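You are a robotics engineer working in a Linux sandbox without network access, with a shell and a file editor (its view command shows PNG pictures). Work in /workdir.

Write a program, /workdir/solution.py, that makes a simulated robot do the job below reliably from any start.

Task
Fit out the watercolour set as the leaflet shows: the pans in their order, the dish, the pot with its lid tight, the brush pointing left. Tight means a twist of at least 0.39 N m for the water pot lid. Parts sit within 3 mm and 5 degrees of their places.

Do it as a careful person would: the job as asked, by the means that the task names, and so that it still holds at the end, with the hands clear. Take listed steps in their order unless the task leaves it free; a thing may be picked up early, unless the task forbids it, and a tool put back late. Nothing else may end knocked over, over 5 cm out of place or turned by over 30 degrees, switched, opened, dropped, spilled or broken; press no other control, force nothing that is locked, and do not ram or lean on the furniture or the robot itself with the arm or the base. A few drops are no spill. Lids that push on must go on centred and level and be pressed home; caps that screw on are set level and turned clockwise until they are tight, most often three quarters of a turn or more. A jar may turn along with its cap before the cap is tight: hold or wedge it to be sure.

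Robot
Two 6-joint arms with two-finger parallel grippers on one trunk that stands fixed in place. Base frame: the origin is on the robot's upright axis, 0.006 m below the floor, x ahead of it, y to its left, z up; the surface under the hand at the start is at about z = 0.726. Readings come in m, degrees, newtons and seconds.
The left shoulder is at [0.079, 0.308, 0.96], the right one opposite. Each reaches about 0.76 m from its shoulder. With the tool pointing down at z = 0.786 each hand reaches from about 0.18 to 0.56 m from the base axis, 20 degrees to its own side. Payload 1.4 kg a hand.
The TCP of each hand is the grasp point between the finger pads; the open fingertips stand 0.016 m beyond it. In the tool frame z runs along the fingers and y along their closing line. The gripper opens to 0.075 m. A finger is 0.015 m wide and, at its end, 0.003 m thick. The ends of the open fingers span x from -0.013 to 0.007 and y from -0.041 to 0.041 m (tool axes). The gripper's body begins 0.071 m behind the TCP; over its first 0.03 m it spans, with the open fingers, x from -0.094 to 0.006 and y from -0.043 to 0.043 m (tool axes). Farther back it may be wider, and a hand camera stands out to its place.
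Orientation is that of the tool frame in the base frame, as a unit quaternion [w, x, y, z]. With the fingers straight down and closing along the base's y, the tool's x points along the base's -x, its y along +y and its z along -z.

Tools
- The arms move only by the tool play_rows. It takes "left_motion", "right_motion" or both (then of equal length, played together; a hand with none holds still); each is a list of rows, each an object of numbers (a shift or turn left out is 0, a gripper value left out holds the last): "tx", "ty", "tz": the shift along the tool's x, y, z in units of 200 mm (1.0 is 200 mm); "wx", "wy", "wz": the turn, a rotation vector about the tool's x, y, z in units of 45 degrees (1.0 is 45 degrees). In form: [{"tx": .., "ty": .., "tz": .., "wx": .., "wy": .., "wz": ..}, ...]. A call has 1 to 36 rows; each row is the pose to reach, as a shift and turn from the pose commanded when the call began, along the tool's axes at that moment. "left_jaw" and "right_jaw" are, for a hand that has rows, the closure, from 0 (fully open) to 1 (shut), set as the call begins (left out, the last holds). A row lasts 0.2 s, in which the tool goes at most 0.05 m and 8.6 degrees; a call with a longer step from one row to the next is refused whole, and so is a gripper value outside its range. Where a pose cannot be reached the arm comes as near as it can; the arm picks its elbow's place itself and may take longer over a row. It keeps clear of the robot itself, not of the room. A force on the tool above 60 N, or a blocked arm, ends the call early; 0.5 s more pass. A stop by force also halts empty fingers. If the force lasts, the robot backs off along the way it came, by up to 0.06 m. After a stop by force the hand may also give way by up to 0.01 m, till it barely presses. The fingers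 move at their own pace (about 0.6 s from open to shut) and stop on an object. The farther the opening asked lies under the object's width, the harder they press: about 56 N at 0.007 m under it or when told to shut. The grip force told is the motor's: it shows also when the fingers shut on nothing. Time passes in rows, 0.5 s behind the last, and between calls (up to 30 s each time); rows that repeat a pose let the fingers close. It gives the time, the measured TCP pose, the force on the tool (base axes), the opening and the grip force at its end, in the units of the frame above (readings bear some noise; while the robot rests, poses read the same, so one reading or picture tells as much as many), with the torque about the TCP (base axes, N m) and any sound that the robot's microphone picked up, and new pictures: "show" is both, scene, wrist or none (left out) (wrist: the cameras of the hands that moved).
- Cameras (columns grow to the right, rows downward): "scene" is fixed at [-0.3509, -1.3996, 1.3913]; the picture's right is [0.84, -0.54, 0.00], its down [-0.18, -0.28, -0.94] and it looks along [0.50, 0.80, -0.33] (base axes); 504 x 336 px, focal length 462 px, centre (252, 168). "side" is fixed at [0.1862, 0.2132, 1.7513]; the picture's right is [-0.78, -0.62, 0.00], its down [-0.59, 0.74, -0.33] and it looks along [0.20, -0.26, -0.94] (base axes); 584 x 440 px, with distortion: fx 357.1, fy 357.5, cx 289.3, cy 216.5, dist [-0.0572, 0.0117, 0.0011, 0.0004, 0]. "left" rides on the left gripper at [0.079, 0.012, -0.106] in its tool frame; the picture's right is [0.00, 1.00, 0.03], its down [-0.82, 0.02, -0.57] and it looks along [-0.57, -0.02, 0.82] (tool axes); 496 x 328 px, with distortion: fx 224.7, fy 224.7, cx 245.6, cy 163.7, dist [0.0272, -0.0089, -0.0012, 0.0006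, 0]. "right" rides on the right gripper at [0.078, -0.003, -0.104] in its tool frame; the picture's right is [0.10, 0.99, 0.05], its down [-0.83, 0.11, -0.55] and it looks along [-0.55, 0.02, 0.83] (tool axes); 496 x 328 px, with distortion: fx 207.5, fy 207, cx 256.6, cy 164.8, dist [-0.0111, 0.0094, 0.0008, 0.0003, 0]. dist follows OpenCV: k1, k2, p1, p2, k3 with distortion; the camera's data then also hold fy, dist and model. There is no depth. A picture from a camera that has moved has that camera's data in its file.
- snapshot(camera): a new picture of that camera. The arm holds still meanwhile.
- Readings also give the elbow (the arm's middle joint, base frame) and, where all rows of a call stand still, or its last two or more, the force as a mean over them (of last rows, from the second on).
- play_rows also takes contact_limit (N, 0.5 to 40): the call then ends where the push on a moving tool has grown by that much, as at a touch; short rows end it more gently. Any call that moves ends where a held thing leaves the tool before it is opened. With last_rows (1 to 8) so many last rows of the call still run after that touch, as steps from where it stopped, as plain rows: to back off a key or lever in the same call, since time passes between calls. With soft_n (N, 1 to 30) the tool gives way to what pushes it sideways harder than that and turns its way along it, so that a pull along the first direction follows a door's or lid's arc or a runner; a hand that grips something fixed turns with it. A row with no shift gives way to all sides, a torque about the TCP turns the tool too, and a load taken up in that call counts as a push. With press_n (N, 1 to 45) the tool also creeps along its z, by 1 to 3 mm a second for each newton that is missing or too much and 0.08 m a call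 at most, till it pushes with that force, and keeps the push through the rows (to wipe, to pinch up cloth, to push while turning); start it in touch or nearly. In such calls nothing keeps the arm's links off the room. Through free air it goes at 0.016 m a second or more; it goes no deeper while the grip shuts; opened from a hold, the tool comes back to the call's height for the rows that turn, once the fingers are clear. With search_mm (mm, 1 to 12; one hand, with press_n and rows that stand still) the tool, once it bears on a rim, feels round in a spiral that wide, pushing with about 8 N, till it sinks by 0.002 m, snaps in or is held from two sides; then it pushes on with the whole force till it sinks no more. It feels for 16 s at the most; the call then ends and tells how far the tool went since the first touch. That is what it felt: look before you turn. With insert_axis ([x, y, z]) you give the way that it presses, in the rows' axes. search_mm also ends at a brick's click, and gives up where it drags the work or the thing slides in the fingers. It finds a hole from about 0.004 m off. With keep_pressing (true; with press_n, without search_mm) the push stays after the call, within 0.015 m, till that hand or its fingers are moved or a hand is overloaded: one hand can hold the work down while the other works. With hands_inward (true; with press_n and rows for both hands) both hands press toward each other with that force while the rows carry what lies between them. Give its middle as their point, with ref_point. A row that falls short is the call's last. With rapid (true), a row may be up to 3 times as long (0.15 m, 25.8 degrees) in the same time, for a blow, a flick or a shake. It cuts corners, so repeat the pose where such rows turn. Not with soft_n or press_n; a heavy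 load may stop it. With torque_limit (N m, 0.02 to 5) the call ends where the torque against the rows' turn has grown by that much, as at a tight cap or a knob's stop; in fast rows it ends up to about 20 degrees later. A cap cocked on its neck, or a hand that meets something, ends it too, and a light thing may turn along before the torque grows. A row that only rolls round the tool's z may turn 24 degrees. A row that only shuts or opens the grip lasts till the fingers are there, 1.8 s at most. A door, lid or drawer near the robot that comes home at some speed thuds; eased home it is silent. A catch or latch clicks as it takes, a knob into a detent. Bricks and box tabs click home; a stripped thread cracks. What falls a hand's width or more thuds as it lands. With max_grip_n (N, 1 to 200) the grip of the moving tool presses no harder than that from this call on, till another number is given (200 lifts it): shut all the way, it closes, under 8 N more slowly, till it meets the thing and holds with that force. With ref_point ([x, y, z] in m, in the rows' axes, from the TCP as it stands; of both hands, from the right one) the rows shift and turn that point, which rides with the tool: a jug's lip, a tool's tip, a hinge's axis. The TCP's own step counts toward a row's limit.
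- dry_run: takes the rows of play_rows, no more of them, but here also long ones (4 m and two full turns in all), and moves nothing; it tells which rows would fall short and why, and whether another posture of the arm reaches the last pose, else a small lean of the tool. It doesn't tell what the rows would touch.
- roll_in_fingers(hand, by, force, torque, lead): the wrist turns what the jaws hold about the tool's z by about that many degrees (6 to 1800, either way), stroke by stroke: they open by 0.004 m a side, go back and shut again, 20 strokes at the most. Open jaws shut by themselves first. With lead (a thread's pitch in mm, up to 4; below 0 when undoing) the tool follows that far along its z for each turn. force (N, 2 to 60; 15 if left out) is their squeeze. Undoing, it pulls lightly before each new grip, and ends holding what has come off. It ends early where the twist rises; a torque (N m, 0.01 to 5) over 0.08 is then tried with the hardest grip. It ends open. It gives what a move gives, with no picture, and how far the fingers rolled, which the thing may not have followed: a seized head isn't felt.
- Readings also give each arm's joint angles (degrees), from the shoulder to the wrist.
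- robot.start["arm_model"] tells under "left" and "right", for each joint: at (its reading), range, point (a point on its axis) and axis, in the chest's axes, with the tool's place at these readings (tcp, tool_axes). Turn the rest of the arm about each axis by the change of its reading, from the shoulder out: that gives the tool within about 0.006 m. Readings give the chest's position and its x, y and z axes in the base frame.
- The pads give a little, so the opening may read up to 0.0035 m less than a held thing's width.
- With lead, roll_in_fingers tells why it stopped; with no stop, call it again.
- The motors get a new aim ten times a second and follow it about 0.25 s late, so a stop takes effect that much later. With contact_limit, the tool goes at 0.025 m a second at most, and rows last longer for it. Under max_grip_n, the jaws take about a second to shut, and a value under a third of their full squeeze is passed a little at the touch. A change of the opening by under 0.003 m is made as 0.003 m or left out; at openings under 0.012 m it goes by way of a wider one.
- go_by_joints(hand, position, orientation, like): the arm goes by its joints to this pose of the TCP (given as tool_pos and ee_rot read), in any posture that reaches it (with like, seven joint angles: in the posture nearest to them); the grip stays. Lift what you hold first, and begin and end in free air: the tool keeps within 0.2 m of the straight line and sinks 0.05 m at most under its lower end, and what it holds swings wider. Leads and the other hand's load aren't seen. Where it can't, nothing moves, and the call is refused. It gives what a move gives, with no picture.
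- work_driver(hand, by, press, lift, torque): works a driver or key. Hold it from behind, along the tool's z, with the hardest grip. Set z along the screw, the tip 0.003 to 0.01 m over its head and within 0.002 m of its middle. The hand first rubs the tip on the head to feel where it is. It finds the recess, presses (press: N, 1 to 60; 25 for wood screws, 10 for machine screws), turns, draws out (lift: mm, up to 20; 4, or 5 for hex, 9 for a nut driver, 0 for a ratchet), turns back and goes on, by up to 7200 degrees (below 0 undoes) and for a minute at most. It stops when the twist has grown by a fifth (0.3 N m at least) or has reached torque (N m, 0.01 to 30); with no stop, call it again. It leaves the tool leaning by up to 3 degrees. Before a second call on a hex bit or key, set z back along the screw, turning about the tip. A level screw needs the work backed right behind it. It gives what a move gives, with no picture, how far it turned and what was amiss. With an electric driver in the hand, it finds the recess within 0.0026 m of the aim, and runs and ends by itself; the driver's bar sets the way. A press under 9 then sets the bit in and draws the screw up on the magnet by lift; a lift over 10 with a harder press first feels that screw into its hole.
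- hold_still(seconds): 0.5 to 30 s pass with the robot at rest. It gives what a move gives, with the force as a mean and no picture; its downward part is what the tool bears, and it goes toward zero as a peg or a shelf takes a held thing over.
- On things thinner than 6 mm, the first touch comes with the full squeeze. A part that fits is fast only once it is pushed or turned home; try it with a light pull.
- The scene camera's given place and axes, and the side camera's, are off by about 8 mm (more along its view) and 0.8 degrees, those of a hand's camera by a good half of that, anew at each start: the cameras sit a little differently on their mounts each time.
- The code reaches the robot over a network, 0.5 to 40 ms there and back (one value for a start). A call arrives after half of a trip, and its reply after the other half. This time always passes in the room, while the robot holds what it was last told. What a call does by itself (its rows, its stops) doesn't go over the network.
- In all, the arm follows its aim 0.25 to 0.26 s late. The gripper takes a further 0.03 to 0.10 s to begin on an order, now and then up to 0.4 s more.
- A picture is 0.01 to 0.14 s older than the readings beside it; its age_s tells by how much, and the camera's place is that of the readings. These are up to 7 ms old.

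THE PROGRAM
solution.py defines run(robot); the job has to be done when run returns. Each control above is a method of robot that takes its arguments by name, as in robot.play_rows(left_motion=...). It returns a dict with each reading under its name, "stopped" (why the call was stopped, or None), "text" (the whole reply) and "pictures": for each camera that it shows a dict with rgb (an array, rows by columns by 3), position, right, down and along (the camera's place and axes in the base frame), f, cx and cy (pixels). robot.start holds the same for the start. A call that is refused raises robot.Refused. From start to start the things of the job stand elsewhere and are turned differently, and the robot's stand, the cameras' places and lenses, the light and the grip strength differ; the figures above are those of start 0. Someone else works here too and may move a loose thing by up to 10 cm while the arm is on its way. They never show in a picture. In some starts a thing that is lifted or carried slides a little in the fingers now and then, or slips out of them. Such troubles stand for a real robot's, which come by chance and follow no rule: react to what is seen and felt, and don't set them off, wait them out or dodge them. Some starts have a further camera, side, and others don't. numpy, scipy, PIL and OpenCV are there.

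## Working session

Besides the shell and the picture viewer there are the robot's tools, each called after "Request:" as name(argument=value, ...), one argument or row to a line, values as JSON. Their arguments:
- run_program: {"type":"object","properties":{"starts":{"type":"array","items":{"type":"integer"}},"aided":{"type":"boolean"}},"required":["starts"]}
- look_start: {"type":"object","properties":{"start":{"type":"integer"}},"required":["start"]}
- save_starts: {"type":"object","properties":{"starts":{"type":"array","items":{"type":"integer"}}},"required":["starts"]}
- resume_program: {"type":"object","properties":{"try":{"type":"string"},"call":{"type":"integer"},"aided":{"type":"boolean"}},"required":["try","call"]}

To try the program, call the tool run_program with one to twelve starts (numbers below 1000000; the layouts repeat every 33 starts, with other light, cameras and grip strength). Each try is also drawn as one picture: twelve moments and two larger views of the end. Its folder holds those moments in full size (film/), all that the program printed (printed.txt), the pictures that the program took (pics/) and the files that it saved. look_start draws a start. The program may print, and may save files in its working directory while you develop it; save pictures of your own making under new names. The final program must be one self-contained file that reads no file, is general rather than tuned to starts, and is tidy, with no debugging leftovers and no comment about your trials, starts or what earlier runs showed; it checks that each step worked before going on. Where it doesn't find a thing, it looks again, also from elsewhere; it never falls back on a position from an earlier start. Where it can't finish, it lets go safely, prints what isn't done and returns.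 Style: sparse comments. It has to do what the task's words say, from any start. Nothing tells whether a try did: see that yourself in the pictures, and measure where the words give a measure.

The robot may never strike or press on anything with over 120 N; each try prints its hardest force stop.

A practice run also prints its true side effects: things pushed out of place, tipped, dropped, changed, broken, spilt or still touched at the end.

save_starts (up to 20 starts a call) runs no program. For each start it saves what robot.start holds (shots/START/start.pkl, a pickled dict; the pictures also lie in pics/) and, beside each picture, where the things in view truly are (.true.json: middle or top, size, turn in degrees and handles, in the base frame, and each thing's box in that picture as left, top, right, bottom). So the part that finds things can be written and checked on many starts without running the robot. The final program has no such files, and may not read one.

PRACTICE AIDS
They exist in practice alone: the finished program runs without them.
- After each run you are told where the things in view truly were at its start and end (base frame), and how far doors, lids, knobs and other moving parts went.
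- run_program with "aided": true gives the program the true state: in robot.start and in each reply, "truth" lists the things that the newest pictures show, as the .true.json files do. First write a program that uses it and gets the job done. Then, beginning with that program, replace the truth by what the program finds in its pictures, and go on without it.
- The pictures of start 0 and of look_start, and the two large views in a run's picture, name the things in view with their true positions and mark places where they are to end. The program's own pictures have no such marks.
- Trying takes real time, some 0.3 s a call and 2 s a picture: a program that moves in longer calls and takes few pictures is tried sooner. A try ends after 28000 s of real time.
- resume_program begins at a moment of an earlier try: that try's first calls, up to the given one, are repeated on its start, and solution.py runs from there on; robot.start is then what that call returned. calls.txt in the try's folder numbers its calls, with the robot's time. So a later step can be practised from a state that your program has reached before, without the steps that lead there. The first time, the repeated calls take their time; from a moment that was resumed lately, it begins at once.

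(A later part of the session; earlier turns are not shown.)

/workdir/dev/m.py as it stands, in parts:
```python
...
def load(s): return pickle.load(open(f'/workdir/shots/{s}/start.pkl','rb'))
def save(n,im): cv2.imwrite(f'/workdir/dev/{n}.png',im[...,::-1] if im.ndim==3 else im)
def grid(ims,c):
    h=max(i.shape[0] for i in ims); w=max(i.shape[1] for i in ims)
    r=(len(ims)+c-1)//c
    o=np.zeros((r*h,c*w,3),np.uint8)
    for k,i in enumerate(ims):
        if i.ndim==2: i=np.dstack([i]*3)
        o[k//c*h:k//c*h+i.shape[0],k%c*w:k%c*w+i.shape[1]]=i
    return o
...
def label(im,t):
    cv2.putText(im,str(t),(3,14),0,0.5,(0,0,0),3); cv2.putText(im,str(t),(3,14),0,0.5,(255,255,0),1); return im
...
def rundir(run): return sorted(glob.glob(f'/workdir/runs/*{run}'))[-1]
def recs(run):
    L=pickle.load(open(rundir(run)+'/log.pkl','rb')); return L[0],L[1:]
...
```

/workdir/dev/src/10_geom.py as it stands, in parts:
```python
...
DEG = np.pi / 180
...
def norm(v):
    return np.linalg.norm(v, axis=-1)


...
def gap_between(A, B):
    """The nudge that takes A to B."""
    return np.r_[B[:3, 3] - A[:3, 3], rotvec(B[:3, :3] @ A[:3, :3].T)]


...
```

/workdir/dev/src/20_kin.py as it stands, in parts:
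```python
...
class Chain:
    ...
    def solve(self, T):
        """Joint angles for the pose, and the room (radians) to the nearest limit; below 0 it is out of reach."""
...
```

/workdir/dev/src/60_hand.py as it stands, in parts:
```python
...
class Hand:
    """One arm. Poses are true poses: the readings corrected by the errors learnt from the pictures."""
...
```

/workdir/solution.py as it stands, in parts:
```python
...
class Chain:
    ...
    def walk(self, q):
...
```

Request:
run_program(
  starts=[10,6,2],
  aided=true,
)

```text
start 10: the program ran to its end; ended at 2278 s after 1062 calls; force stops 0; side effects: none; picture: runs/019_start10/film.png
truly, at the start (base frame, m): walnut paint holder middle [0.541, 0.049, 0.742], turned 16.0 degrees; yellow paint pan middle [0.522, 0.272, 0.731], turned -102.0 degrees; orange paint pan middle [0.379, 0.393, 0.722], turned 139.0 degrees; red paint pan middle [0.577, 0.301, 0.731], turned -115.0 degrees; purple paint pan middle [0.37, 0.158, 0.722], turned -18.0 degrees; blue paint pan middle [0.61, 0.201, 0.731], turned -17.0 degrees; green paint pan middle [0.443, 0.275, 0.731], turned -5.0 degrees; brown paint pan middle [0.63, 0.273, 0.731], turned 128.0 degrees; black paint pan middle [0.54, 0.179, 0.731], turned -29.0 degrees; mixing dish middle [0.53, -0.233, 0.733], turned -30.0 degrees; water pot middle [0.533, -0.307, 0.749], turned 172.0 degrees; red paint brush middle [0.713, -0.201, 0.74], turned -81.0 degrees; water pot lid middle [0.622, -0.266, 0.731], turned -5.0 degrees; watercolour work board middle [0.576, 0.014, 0.727], turned -81.0 degrees
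truly, at the end (base frame, m): walnut paint holder middle [0.541, 0.049, 0.742], turned 16.0 degrees; yellow paint pan middle [0.522, 0.272, 0.731], turned -102.0 degrees; orange paint pan middle [0.379, 0.393, 0.722], turned 139.0 degrees; red paint pan middle [0.577, 0.301, 0.731], turned -115.0 degrees; purple paint pan middle [0.37, 0.158, 0.722], turned -18.0 degrees; blue paint pan middle [0.61, 0.201, 0.731], turned -17.0 degrees; green paint pan middle [0.443, 0.275, 0.731], turned -5.0 degrees; brown paint pan middle [0.63, 0.273, 0.731], turned 128.0 degrees; black paint pan middle [0.54, 0.179, 0.731], turned -29.0 degrees; mixing dish middle [0.53, -0.233, 0.733], turned -30.0 degrees; water pot middle [0.533, -0.307, 0.749], turned 172.0 degrees; red paint brush middle [0.713, -0.201, 0.74], turned -81.0 degrees; water pot lid middle [0.622, -0.266, 0.731], turned -5.0 degrees; watercolour work board middle [0.576, 0.014, 0.727], turned -81.0 degrees; watercolour leaflet middle [0.826, -0.005, 0.842], turned -82.0 degrees; small blue t-shirt middle [0.721, -0.44, 0.75], its own corners (two of the hem, then the upper outer ends) [[0.653, -0.449, 0.717], [0.709, -0.441, 0.716], [0.764, -0.528, 0.716], [0.651, -0.367, 0.721]], the middle of its top edge [0.813, -0.431, 0.717], 21% lying open

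start 6: the program ran to its end; ended at 2235 s after 1061 calls; force stops 0; side effects: none; picture: runs/019_start6/film.png
truly, at the start (base frame, m): walnut paint holder middle [0.497, -0.059, 0.756], turned -168.0 degrees; yellow paint pan middle [0.425, 0.139, 0.745], turned 144.0 degrees; orange paint pan middle [0.398, 0.232, 0.745], turned -43.0 degrees; red paint pan middle [0.612, 0.104, 0.745], turned -28.0 degrees; purple paint pan middle [0.519, 0.11, 0.745], turned -90.0 degrees; blue paint pan middle [0.57, 0.159, 0.745], turned -43.0 degrees; green paint pan middle [0.531, 0.253, 0.745], turned -34.0 degrees; brown paint pan middle [0.561, 0.209, 0.745], turned -67.0 degrees; black paint pan middle [0.466, 0.067, 0.745], turned 154.0 degrees; mixing dish middle [0.467, -0.313, 0.744], turned -101.0 degrees; water pot middle [0.567, -0.408, 0.763], turned -12.0 degrees; red paint brush middle [0.714, -0.291, 0.754], turned 101.0 degrees; water pot lid middle [0.649, -0.318, 0.744], turned -94.0 degrees; watercolour work board middle [0.567, -0.081, 0.741], turned -79.0 degrees
truly, at the end (base frame, m): walnut paint holder middle [0.497, -0.059, 0.756], turned -168.0 degrees; yellow paint pan middle [0.425, 0.139, 0.745], turned 144.0 degrees; orange paint pan middle [0.398, 0.232, 0.745], turned -43.0 degrees; red paint pan middle [0.612, 0.104, 0.745], turned -28.0 degrees; purple paint pan middle [0.519, 0.11, 0.745], turned -90.0 degrees; blue paint pan middle [0.57, 0.159, 0.745], turned -43.0 degrees; green paint pan middle [0.531, 0.253, 0.745], turned -34.0 degrees; brown paint pan middle [0.561, 0.209, 0.745], turned -67.0 degrees; black paint pan middle [0.466, 0.067, 0.745], turned 154.0 degrees; mixing dish middle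 [0.467, -0.313, 0.744], turned -101.0 degrees; water pot middle [0.567, -0.408, 0.763], turned -12.0 degrees; red paint brush middle [0.714, -0.291, 0.754], turned 101.0 degrees; water pot lid middle [0.649, -0.318, 0.744], turned -94.0 degrees; watercolour work board middle [0.567, -0.081, 0.741], turned -79.0 degrees; watercolour leaflet middle [0.822, -0.092, 0.86], turned -79.0 degrees; orange tea towel middle [0.76, 0.255, 0.753], its own corners [[0.763, 0.223, 0.73], [0.742, 0.284, 0.73], [0.733, 0.275, 0.752], [0.787, 0.236, 0.73]], 23% lying open

start 2: the program ran to its end; ended at 2255 s after 1061 calls; force stops 0; side effects: none; picture: runs/019_start2/film.png
truly, at the start (base frame, m): walnut paint holder middle [0.442, -0.15, 0.754], turned 168.0 degrees; yellow paint pan middle [0.621, 0.227, 0.741], turned -168.0 degrees; orange paint pan middle [0.515, 0.247, 0.735], turned -76.0 degrees; red paint pan middle [0.567, 0.12, 0.744], turned -14.0 degrees; purple paint pan middle [0.673, 0.094, 0.744], turned 90.0 degrees; blue paint pan middle [0.693, 0.044, 0.744], turned 134.0 degrees; green paint pan middle [0.528, 0.074, 0.744], turned 161.0 degrees; brown paint pan middle [0.626, 0.121, 0.744], turned 159.0 degrees; black paint pan middle [0.583, 0.048, 0.744], turned 170.0 degrees; mixing dish middle [0.389, -0.326, 0.742], turned 179.0 degrees; water pot middle [0.409, -0.401, 0.761], turned -54.0 degrees; red paint brush middle [0.628, -0.366, 0.752], turned 78.0 degrees; water pot lid middle [0.52, -0.362, 0.743], turned -36.0 degrees; watercolour work board middle [0.577, -0.124, 0.74], turned -102.0 degrees; small blue t-shirt middle [0.554, -0.6, 0.763], its own corners (two of the hem, then the upper outer ends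) [[0.487, -0.585, 0.73], [0.542, -0.596, 0.73], [0.563, -0.698, 0.73], [0.514, -0.508, 0.734]], the middle of its top edge [0.643, -0.624, 0.73], 21% lying open
truly, at the end (base frame, m): walnut paint holder middle [0.442, -0.15, 0.754], turned 168.0 degrees; yellow paint pan middle [0.621, 0.227, 0.741], turned -168.0 degrees; orange paint pan middle [0.515, 0.247, 0.735], turned -76.0 degrees; red paint pan middle [0.567, 0.12, 0.744], turned -14.0 degrees; purple paint pan middle [0.673, 0.094, 0.744], turned 90.0 degrees; blue paint pan middle [0.693, 0.044, 0.744], turned 134.0 degrees; green paint pan middle [0.528, 0.074, 0.744], turned 161.0 degrees; brown paint pan middle [0.626, 0.121, 0.744], turned 159.0 degrees; black paint pan middle [0.583, 0.048, 0.744], turned 170.0 degrees; mixing dish middle [0.389, -0.326, 0.742], turned 179.0 degrees; water pot middle [0.409, -0.401, 0.761], turned -54.0 degrees; red paint brush middle [0.628, -0.366, 0.752], turned 78.0 degrees; water pot lid middle [0.52, -0.362, 0.743], turned -36.0 degrees; watercolour work board middle [0.577, -0.124, 0.74], turned -102.0 degrees; watercolour leaflet middle [0.805, -0.229, 0.858], turned -103.0 degrees; orange tea towel middle [0.887, 0.11, 0.753], its own corners [[0.876, 0.079, 0.729], [0.881, 0.143, 0.729], [0.869, 0.139, 0.751], [0.903, 0.082, 0.729]], 23% lying open
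```

```bash
cd /workdir/dev && cat > t.py <<'E'
from m import *
np.set_printoptions(precision=1)
names=((12, 1, 1, 0), (4, 1, 1, 0), (1, 1, 1, 0), (4, 1, 8, 0), (1, 1, 8, 0), (4, .5, 1, 0), (1, .5, 1, 0), (4, 0, 1, 0), (4, 0, 8, 0), (2, 1, 1, 8), (4, 1, 25, 0))
E=[];D={}
for s in(10,6,2):
    o=D[s]=pickle.load(open(rundir('019_start%d'%s)+'/servo.pkl','rb'))
    E.append(np.array([norm(gap_between(r[5],r[7])[:3])*1000 for r in o]).reshape(3,11,8,4))
E=np.array(E)
for p,n in enumerate(names): print(n,'by iteration',np.sqrt((E[:,:,p]**2).mean((0,1,2))),' by start/pose',np.sqrt((E[:,:,p,:,2:]**2).mean((2,3))).ravel())
st,L=recs('019_start10')
class R: start=st
h=Hand(R,'left'); np.set_printoptions(precision=2)
for pi in (7,8,1):
  for r in [r for r in D[10][:352] if r[2]==pi][4:16]:
    qc=h.chain.solve(r[6])[0]/DEG; q=h.chain.solve(r[7])[0]/DEG; print(pi,r[3],r[4],qc[1:4],(q-qc)[1:4],gap_between(r[6],r[7])[:3]*1000)
E
python t.py
```

```text
(12, 1, 1, 0) by iteration [3.6 2.1 2.3 2.7]  by start/pose [2.6 2.1 2.  3.6 2.3 2.3 2.6 1.7 3. ]
(4, 1, 1, 0) by iteration [4.2 2.  2.5 2.3]  by start/pose [2.4 1.6 2.  2.3 1.4 2.8 3.9 1.7 2.8]
(1, 1, 1, 0) by iteration [4.1 2.2 2.9 2.4]  by start/pose [2.2 1.6 2.8 1.9 1.5 2.1 4.7 1.7 3.6]
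(4, 1, 8, 0) by iteration [3.9 1.7 2.4 2.7]  by start/pose [4.  2.6 2.1 2.1 1.7 2.2 2.9 2.  2.8]
(1, 1, 8, 0) by iteration [4.3 2.1 2.1 2.4]  by start/pose [3.3 2.1 2.6 2.2 1.7 2.2 2.  1.7 2.2]
(4, 0.5, 1, 0) by iteration [4.1 2.7 1.9 1.5]  by start/pose [2.4 1.2 1.9 1.9 1.4 1.9 1.7 1.1 1.4]
(1, 0.5, 1, 0) by iteration [4.4 2.7 2.  1.6]  by start/pose [2.3 1.2 2.1 2.1 1.5 1.6 2.3 1.5 1.5]
(4, 0, 1, 0) by iteration [4.4 4.4 4.4 4.4]  by start/pose [5.1 3.2 4.2 6.2 3.  4.6 4.7 3.2 4.1]
(4, 0, 8, 0) by iteration [4.2 4.2 4.2 4.2]  by start/pose [4.9 2.9 4.2 5.7 3.4 3.5 4.9 2.8 4.7]
(2, 1, 1, 8) by iteration [4.  2.2 2.7 3.5]  by start/pose [2.2 1.7 3.8 4.4 2.3 3.4 3.8 1.9 3.3]
(4, 1, 25, 0) by iteration [4.3 1.9 2.1 2. ]  by start/pose [2.8 1.5 1.8 2.1 1.5 1.9 2.9 1.5 2.1]
7 1 0 [50.63 64.03 33.49] [ 0.36  0.11 -0.3 ] [ 0.36  0.81 -3.56]
7 1 1 [50.63 64.03 33.49] [ 0.35  0.13 -0.31] [ 0.36  0.91 -3.56]
7 1 2 [50.63 64.03 33.49] [ 0.35  0.13 -0.31] [ 0.36  0.91 -3.56]
7 1 3 [50.63 64.03 33.49] [ 0.35  0.13 -0.31] [ 0.36  0.91 -3.56]
7 2 0 [51.62 62.01 33.62] [-0.05 -0.16 -0.32] [ 2.01 -0.62  1.96]
7 2 1 [51.62 62.01 33.62] [-0.05 -0.16 -0.32] [ 2.01 -0.62  1.96]
7 2 2 [51.62 62.01 33.62] [-0.05 -0.16 -0.32] [ 2.01 -0.62  1.96]
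7 2 3 [51.62 62.01 33.62] [-0.05 -0.16 -0.32] [ 2.01 -0.62  1.96]
7 3 0 [53.15 61.45 33.36] [-0.33  0.32 -0.39] [1.16 0.91 1.88]
7 3 1 [53.15 61.45 33.36] [-0.35  0.34 -0.39] [1.06 0.81 1.98]
7 3 2 [53.15 61.45 33.36] [-0.35  0.34 -0.39] [1.06 0.81 1.98]
7 3 3 [53.15 61.45 33.36] [-0.35  0.34 -0.39] [1.06 0.81 1.98]
8 1 0 [50.74 63.96 33.63] [ 0.24  0.36 -0.75] [ 0.39 -0.96 -3.24]
8 1 1 [50.74 63.96 33.63] [ 0.24  0.36 -0.75] [ 0.39 -0.96 -3.24]
8 1 2 [50.74 63.96 33.63] [ 0.24  0.36 -0.75] [ 0.39 -0.96 -3.24]
8 1 3 [50.74 63.96 33.63] [ 0.24  0.36 -0.75] [ 0.39 -0.96 -3.24]
8 2 0 [51.75 61.72 34.09] [ 0.06  0.07 -0.25] [ 0.55 -0.08 -0.59]
8 2 1 [51.75 61.72 34.09] [ 0.06  0.07 -0.25] [ 0.55 -0.08 -0.59]
8 2 2 [51.75 61.72 34.09] [ 0.06  0.07 -0.25] [ 0.55 -0.08 -0.59]
8 2 3 [51.75 61.72 34.09] [ 0.06  0.07 -0.25] [ 0.55 -0.08 -0.59]
8 3 0 [53.04 61.22 33.31] [-0.25  0.35  0.38] [-2.62  0.66 -0.23]
8 3 1 [53.04 61.22 33.31] [-0.25  0.35  0.38] [-2.62  0.66 -0.23]
8 3 2 [53.04 61.22 33.31] [-0.25  0.35  0.38] [-2.62  0.66 -0.23]
8 3 3 [53.04 61.22 33.31] [-0.25  0.35  0.38] [-2.62  0.66 -0.23]
1 1 0 [49.93 65.46 32.2 ] [ 1.06 -1.19  1.09] [-0.92 -0.54 -4.72]
1 1 1 [49.2  65.62 31.66] [ 0.91 -0.77  0.97] [-1.89  0.12 -5.65]
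1 1 2 [49.3  65.26 31.74] [ 0.66 -0.31  0.78] [-2.61  0.93 -5.7 ]
1 1 3 [49.53 64.81 31.95] [ 0.47 -0.21  0.51] [-1.64  0.87 -4.11]
1 2 0 [51.53 62.29 32.84] [-0.34  0.2  -0.43] [1.72 0.53 2.73]
1 2 1 [52.39 61.79 33.83] [-0.1 -0.1 -0.6] [ 3.11 -0.48  2.48]
1 2 2 [52.14 62.09 34.01] [ 0.07 -0.2  -0.41] [ 2.51 -0.38  1.1 ]
1 2 3 [51.96 62.21 33.79] [ 0.26 -0.65  0.23] [1.88 0.09 0.99]
1 3 0 [52.82 61.97 32.81] [-0.25  0.01  0.69] [-2.31  0.48  1.17]
1 3 1 [53.3  61.36 32.33] [ 0.05 -0.54  1.04] [-1.31  1.01  1.03]
1 3 2 [53.03 61.87 31.99] [ 0.41 -0.93  1.16] [-0.48  1.26 -0.3 ]
1 3 3 [52.68 62.24 31.87] [ 0.5  -0.03  0.39] [-1.69  2.13 -5.29]
```

```bash
cd /workdir/dev && cat > sv.py <<'E'
from m import *
def sets():
    for s in(10,6,2):
        o=pickle.load(open(rundir('019_start%d'%s)+'/servo.pkl','rb')); st,L=recs('019_start%d'%s)
        class R: start=st
        for p in range(3):
            oo=o[352*p:352*p+352]; h=Hand(R,('left','right')[oo[0][0]])
            yield s,p,h,oo,np.array([h.chain.solve(r[6])[0] for r in oo])/DEG,np.array([h.chain.solve(r[7])[0] for r in oo])/DEG
def scatter(x,y,xr,yr,t,c=None,n=270):
    im=np.full((n,n,3),255,np.uint8); im[n//2]=200; im[:,n//2]=200; im[0]=im[:,0]=0
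    for i,(a,b) in enumerate(zip(x,y)): cv2.circle(im,(int(n/2+a/xr*n/2),int(n/2-b/yr*n/2)),1,(0,0,0) if c is None else c[i],-1)
    return label(im,t)
E
cat > t.py <<'E'
from sv import *
o=[]
for s,p,h,oo,qc,q in sets():
    if p==1 or s==2: continue
    for j in range(6): o.append(scatter(np.diff(qc[:,j]),(q-qc)[1:,j],2.5,1.5,'s%d p%d j%d'%(s,p,j+1)))
save('a',grid(o,6))
E
python t.py
```

```text
(no output)
```

View /workdir/dev/a.png

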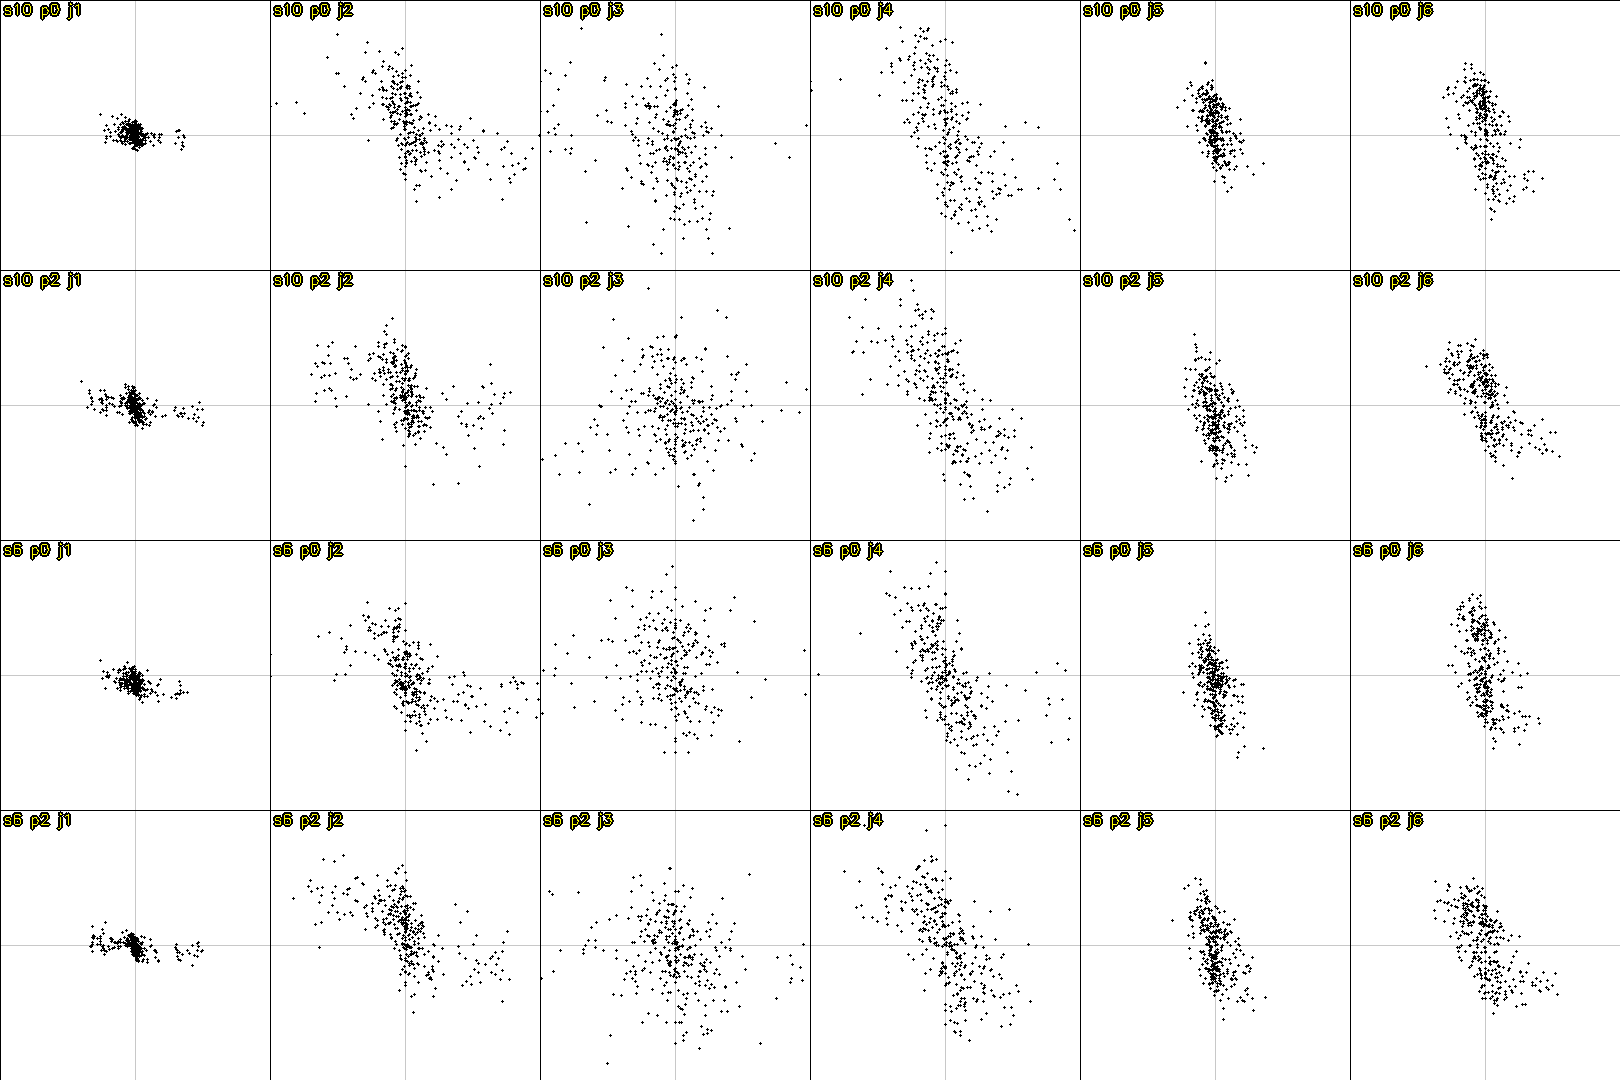

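```bash
cd /workdir/dev && grep -A32 "^def run" ../runs/012_start33/solution.py | sed -n 11,30p | cut -c1-220; ls ../runs/012_start33 ../runs/013_start35;  grep -A22 "^def run" ../runs/013_start35/solution.py | head -22 | cut -c1-220; cat > t.py <<'E'
from sv import *
for s,p,h,oo,qc,q in sets():
    out=[]
    for j in range(6):
        best=(9,)
        for b in np.arange(0,1.2,0.05):
            x=q[0,j]; P=[]
            for c in qc[:,j]: x=np.clip(x,c-b,c+b); P.append(x)
            best=min(best,(np.std(q[:,j]-P),b,np.mean(q[:,j]-P),P),key=lambda t:t[0])
        out.append(best)
    P=np.array([o[3] for o in out]).T+[o[2] for o in out]
    e=np.array([gap_between(h.chain.walk(a*DEG)[0],r[7])/U for a,r in zip(P,oo)])
    print(s,p,'b',np.round([o[1] for o in out],2),'sd',np.round([o[0] for o in out],2),'cart',e.std(0).round(2),'ac',np.round([np.corrcoef(e[1:,i],e[:-1,i])[0,1] for i in range(3)],1))
E
python t.py
```

```text
    A = np.array([0.7,0.8,0.5,1.6,1.6,1.6])*DEG
    for tag in ('dither', 'hold', 'fast', 'slow', 'down'):
        for i in range(4 if tag == 'hold' else 9):
            G = h.command if tag == 'hold' else shift(rng.uniform(-1.5,1.5,3)*MM) @ C0; q = h.chain.solve(G)[0]
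            if tag == 'dither': rows = [W(q + A*s) for s in (1,-.85,.7,-.58,.46,-.36,.27,-.18,.1) for _ in range(2)] + [G]*2
            if tag == 'hold': rows = [G]*4
            if tag == 'fast': rows = [W(q - 1.5*A)]*3 + [G]*3
            if tag == 'slow': rows = [W(q - 1.5*A*s) for s in (1,1,1,.8,.6,.45,.3,.2,.1)] + [G]*2
            if tag == 'down':
                qu = h.chain.solve(shift(0,0,0.012)@G)[0] + A*[1,0,0,0,1,1]
                rows = [W(q + (qu-q)*s) for s in (1,1,1,.66,.33)] + [G]*3
            h.play(rows); v = h.look(); f = b.fit_holder(v)
            note(tag, gap_between(G, b.holder @ inv(f.T) @ v.tool)/U, gap_between(G, v.reading)/U, f.support)


# ---- development only
import pickle as _pickle, time as _time, traceback as _tb
np.set_printoptions(precision=2, suppress=True, linewidth=200)
_LOG, _TXT = [], []
U = np.array([MM] * 3 + [DEG] * 3)
../runs/012_start33:
calls.txt
film
film.png
log.pkl
notes.txt
pics
printed.txt
solution.py

../runs/013_start35:
calls.txt
film
film.png
log.pkl
notes.txt
pics
printed.txt
solution.py
def run(robot):
    b = Bench(robot); h = b.hands[1]; rng = np.random.default_rng(0)
    b.travel(h, h.facing((0.48,-0.3,0.86), 10*DEG))
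    C0 = h.command
    J = lambda: np.array(h.reply['right_joint angles'])[[0,1,3,4,5,6]]
    for name, opt in (('plain', {}), ('soft', dict(soft_n=30)), ('limit', dict(contact_limit=40))):
        for i in range(6):
            h.play([shift(0,0,z*MM)@C0 for z in (12,12,12,8,4,0,0,0)], **opt); note(name, 'same', gap_between(C0, h.reading)[:3]/MM, J())
        for ax in (0,2):
            out = []
            for i in range(30):
                h.play([shift(-np.eye(3)[ax]*0.25*MM*i)@C0]*2, **opt); out.append(np.r_[gap_between(C0, h.reading)[:3]/MM, J()])
            out = np.array(out)
            for c, n in ((0,'x'),(2,'z'),(4,'j2'),(5,'j3'),(6,'j4')): note(name, ax, n, (out[:,c]-out[0,c]*(c>2)).round(1))
    note(h.reply['text'])


# ---- development only
import pickle as _pickle, time as _time, traceback as _tb
np.set_printoptions(precision=2, suppress=True, linewidth=200)
_LOG, _TXT = [], []
U = np.array([MM] * 3 + [DEG] * 3)
10 0 b [0.05 0.35 0.2  0.5  0.35 0.55] sd [0.07 0.22 0.44 0.34 0.11 0.13] cart [1.1  0.79 1.37 0.14 0.26 0.13] ac [0.1 0.4 0.2]
10 1 b [0.05 0.25 0.15 0.45 0.9  0.5 ] sd [0.09 0.18 0.29 0.26 0.07 0.13] cart [0.94 0.74 0.78 0.13 0.2  0.14] ac [0.3 0.5 0.3]
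10 2 b [0.1  0.3  0.1  0.45 0.55 0.4 ] sd [0.08 0.21 0.41 0.3  0.14 0.12] cart [1.12 0.86 1.13 0.14 0.23 0.14] ac [0.4 0.6 0.3]
6 0 b [0.05 0.3  0.05 0.45 0.4  0.6 ] sd [0.07 0.2  0.41 0.3  0.13 0.11] cart [1.07 0.74 1.05 0.14 0.22 0.11] ac [0.4 0.4 0.2]
6 1 b [0.05 0.3  0.15 0.35 0.6  0.6 ] sd [0.09 0.15 0.25 0.23 0.06 0.12] cart [0.86 0.69 0.68 0.1  0.18 0.13] ac [0.3 0.5 0.3]
6 2 b [0.05 0.3  0.1  0.45 0.45 0.45] sd [0.06 0.2  0.39 0.3  0.11 0.12] cart [1.05 0.66 1.06 0.12 0.22 0.13] ac [0.3 0.5 0.2]
2 0 b [0.05 0.35 0.1  0.4  0.4  0.5 ] sd [0.06 0.19 0.4  0.33 0.13 0.11] cart [1.08 0.67 1.35 0.15 0.25 0.13] ac [0.1 0.2 0.1]
2 1 b [0.05 0.25 0.1  0.35 0.6  0.5 ] sd [0.08 0.16 0.23 0.21 0.06 0.14] cart [0.81 0.64 0.85 0.11 0.19 0.14] ac [0.3 0.5 0.5]
2 2 b [0.05 0.3  0.1  0.45 0.3  0.6 ] sd [0.07 0.2  0.4  0.31 0.13 0.11] cart [1.08 0.63 1.3  0.15 0.24 0.11] ac [0.2 0.3 0.3]
```

```bash
cd /workdir/dev && cat > t.py <<'E'
from m import *
for s in (33,35):
    acc={}
    for l in open('../runs/012_start%d/notes.txt'%s):
        g=re.match(r'(?:#\d+ )?(dither|hold|fast|slow|down) \[(.*?)\] \[(.*?)\]',l)
        if g: acc.setdefault(g[1],[]).append(np.array((g[2]+' '+g[3]).split(),float))
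    for n,a in acc.items(): print(s,n,np.mean(a,0)[6:].round(1),np.std(a,0).round(2))
E
python t.py; head -c 2500 ../runs/013_start35/notes.txt | cut -c1-200
```

```text
33 dither [-0.5  0.2 -0.4 -0.2  0.1  0.1] [0.72 0.38 0.62 0.07 0.11 0.03 0.66 0.32 0.48 0.07 0.09 0.09]
33 hold [ 0.1  0.1 -0.6 -0.2  0.1  0. ] [0.01 0.01 0.02 0.01 0.01 0.01 0.   0.   0.   0.   0.   0.  ]
33 fast [ 1.9  1.7  1.7  0.6 -0.5  0.6] [0.53 0.47 0.67 0.12 0.14 0.14 0.56 0.43 0.56 0.09 0.13 0.14]
33 slow [ 2.   1.6  1.7  0.7 -0.5  0.5] [0.62 0.55 0.76 0.11 0.2  0.13 0.5  0.4  0.71 0.1  0.21 0.13]
33 down [-0.5 -0.3  1.9 -0.4 -0.  -0.5] [0.36 0.44 0.34 0.14 0.14 0.16 0.42 0.41 0.31 0.15 0.15 0.2 ]
35 dither [-0.3  0.2 -0.3 -0.   0.1 -0. ] [0.84 0.51 0.9  0.11 0.18 0.06 0.78 0.46 0.73 0.12 0.14 0.05]
35 hold [-1.  -0.7 -1.2 -0.2  0.2  0. ] [0.01 0.01 0.01 0.01 0.   0.   0.   0.   0.   0.   0.   0.  ]
35 fast [ 1.5  1.   1.7  0.4 -0.5  0.6] [0.79 0.39 0.76 0.12 0.22 0.11 0.75 0.37 0.75 0.1  0.19 0.11]
35 slow [ 1.9  0.8  1.5  0.5 -0.4  0.6] [0.85 0.33 0.47 0.12 0.18 0.09 0.78 0.24 0.37 0.11 0.18 0.09]
35 down [-0.8 -0.8  1.8 -0.3 -0.  -0.6] [0.6  0.44 0.75 0.2  0.09 0.14 0.55 0.34 0.69 0.17 0.08 0.14]
#-1 plain same [-0.2 0.1 3.2] [ 0. 36.8 81.7 51.6 90. 0.6]
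#-1 plain same [-0.1 0.6 3. ] [ 0. 36.8 81.7 51.6 90. 0.6]
#-1 plain same [-0.3 -0.2 2.7] [-0.1 36.8 81.8 51.5 90. 0.6]
#-1 plain same [ 0.1 -0.2 2. ] [-0.1 36.8 81.8 51.4 90. 0.6]
#-1 plain same [ 0.3 -0. 2. ] [ 0. 36.9 81.7 51.5 90. 0.6]
#-1 plain same [0. 0.5 2.8] [ 0. 36.9 81.6 51.7 90. 0.6]
#-1 plain 0 x [ 0. -0.6 -1.5 -1.5 -1.5 -1.5 -1.5 -2.7 -2.6 -2.6 -4.1 -4.1 -4.1 -4.1 -4.2 -4.2 -4.5 -4.5 -4.5 -5.4 -5.4 -5.4 -5.4 -6.2 -6.2 -6.2 -7.2 -7.2 -7.2 -7.7]
#-1 plain 0 z [ 2.8 2.2 0.9 0.6 0.6 0.6 0.6 -0.7 -0.6 -0.6 -1.5 -1.5 -1.5 -1.5 -2.2 -2.2 -2.1 -2.1 -2.1 -2.9 -2.8 -2.8 -2.8 -2.6 -2.6 -2.6 -3.2 -3.2 -3.2 -3.3]
#-1 plain 0 j2 [ 0. -0.1 -0.1 -0.1 -0.1 -0.1 -0.1 -0.1 -0.1 -0.1 -0.2 -0.2 -0.2 -0.2 -0.2 -0.2 -0.2 -0.2 -0.2 -0.3 -0.3 -0.4 -0.4 -0.6 -0.6 -0.6 -0.7 -0.7 -0.7 -0.8]
#-1 plain 0 j3 [0. 0.2 0.5 0.6 0.6 0.6 0.6 1. 1. 1. 1.3 1.3 1.3 1.3 1.5 1.5 1.6 1.6 1.6 1.8 1.9 1.9 1.9 2.2 2.2 2.2 2.5 2.5 2.5 2.7]
#-1 plain 0 j4 [ 0. -0.1 -0.3 -0.4 -0.4 -0.4 -0.4 -0.6 -0.6 -0.6 -0.6 -0.6 -0.6 -0.6 -0.8 -0.8 -0.8 -0.8 -0.8 -1. -1. -1. -1. -1.1 -1.1 -1.1 -1.3 -1.3 -1.3 -1.3]
#-1 plain 2 x [1.8 1.7 1.7 3. 3. 3. 3. 3.4 3.4 2.6 2.3 2.3 2.3 2.3 2.3 2.3 2.3 2.3 2.3 2. 2. 2. 2. 2. 2. 1.6 1.6 1.6 1.6 1.6]
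#-1 plain 2 z [-0.2 -0.2 -0.2 -0.9 -0.9 -0.9 -0.9 -0.7 -0.6 -1.2 -1.5 -1.5 -1.5 -1.4 -1.4 -1.4 -1.4 -1.4 -1.4 -3. -3.1 -3.1 -3.1 -3.1 -3.1 -4.3 -4.3 -4.3 -4.3 -4.3]
#-1 plain 2 j2 [0. 0. 0. 0.3 0.3 0.3 0.3 0.3 0.3 0.3 0.3 0.4 0.4 0.4 0.4 0.4 0.4 0.4 0.4 0.6 0.6 0.6 0.6 0.6 0.6 0.7 0.7 0.7 0.7 0.7]
#-1 plain 2 j3 [ 0. 0. 0. -0.4 -0.4 -0.4 -0.4 -0.6 -0.6 -0.4 -0.4 -0.4 -0.4 -0.4 -0.4 -0.4 -0.4 -0.4 -0.4 -0.4 -0.4 -0.4 -0.4 -0.4 -0.4 -0.4 -0.4 -0.4 -0.4 -0.4]
#-1 plain 2 j4 [0. 0.1 0.1 0.1 0.1 0.1 0.1 0.2 0.2 0.2 0.2 0.2 0.2 0.2 0.2 0.2 0.2 0.2 0.2 0.2 0.2 0.2 0.2 0.2 0.2 0.1 0.1 0.1 0.1 0.1]
#-1 soft same [1.8 0.6 3.1] [ 0. 37.3 80.8 52.1 90. 0.6]
#-1 soft same [1.7 0.5 2.3] [ 0. 37.3 81. 51.8 90. 0.6]
#-1 soft same [2.3 0.4 2.7] [ 0. 37.3 81. 51.8 90.1 0.6]
#-1 soft same [2.1 0.3 2.9] [ 0. 37.2 81. 51.9 90. 0.6]
#-1 soft same [2.5 0.4 2.8] [ 0. 37.3 81. 51.8 90. 0.6]
#-1 soft same [1.3 0.6 2.1] [ 0. 37.2 81.2 51.8 90.1 0.6]
#-1 soft 0 x [ 1.3 1.3 1.3 1.3 1.3 1.3 0.3 0.3 0.3 0.3 0.3 -0.9 -0.9 -0.9 -0.9 -0.9 -2. -2. -2. -2.8 -2.8 -3.1 -3.1 -3.5 -3.5 -3.8 -3.8 -3.9 -3.9 -3.9]
#-1 soft 0 z [ 2.1 2.1 2.1 2.1 2.1 2.1 0.5 0.6 0.6 0.6 0.6 -0.4 -0.4 -0.4 -0.4 -0.4 -1.3 -1.3 -1.3 -2.6 -2.6 -2.5 -2.5 -2.1 -2.1 -2.1 -2.1 -2. 
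```

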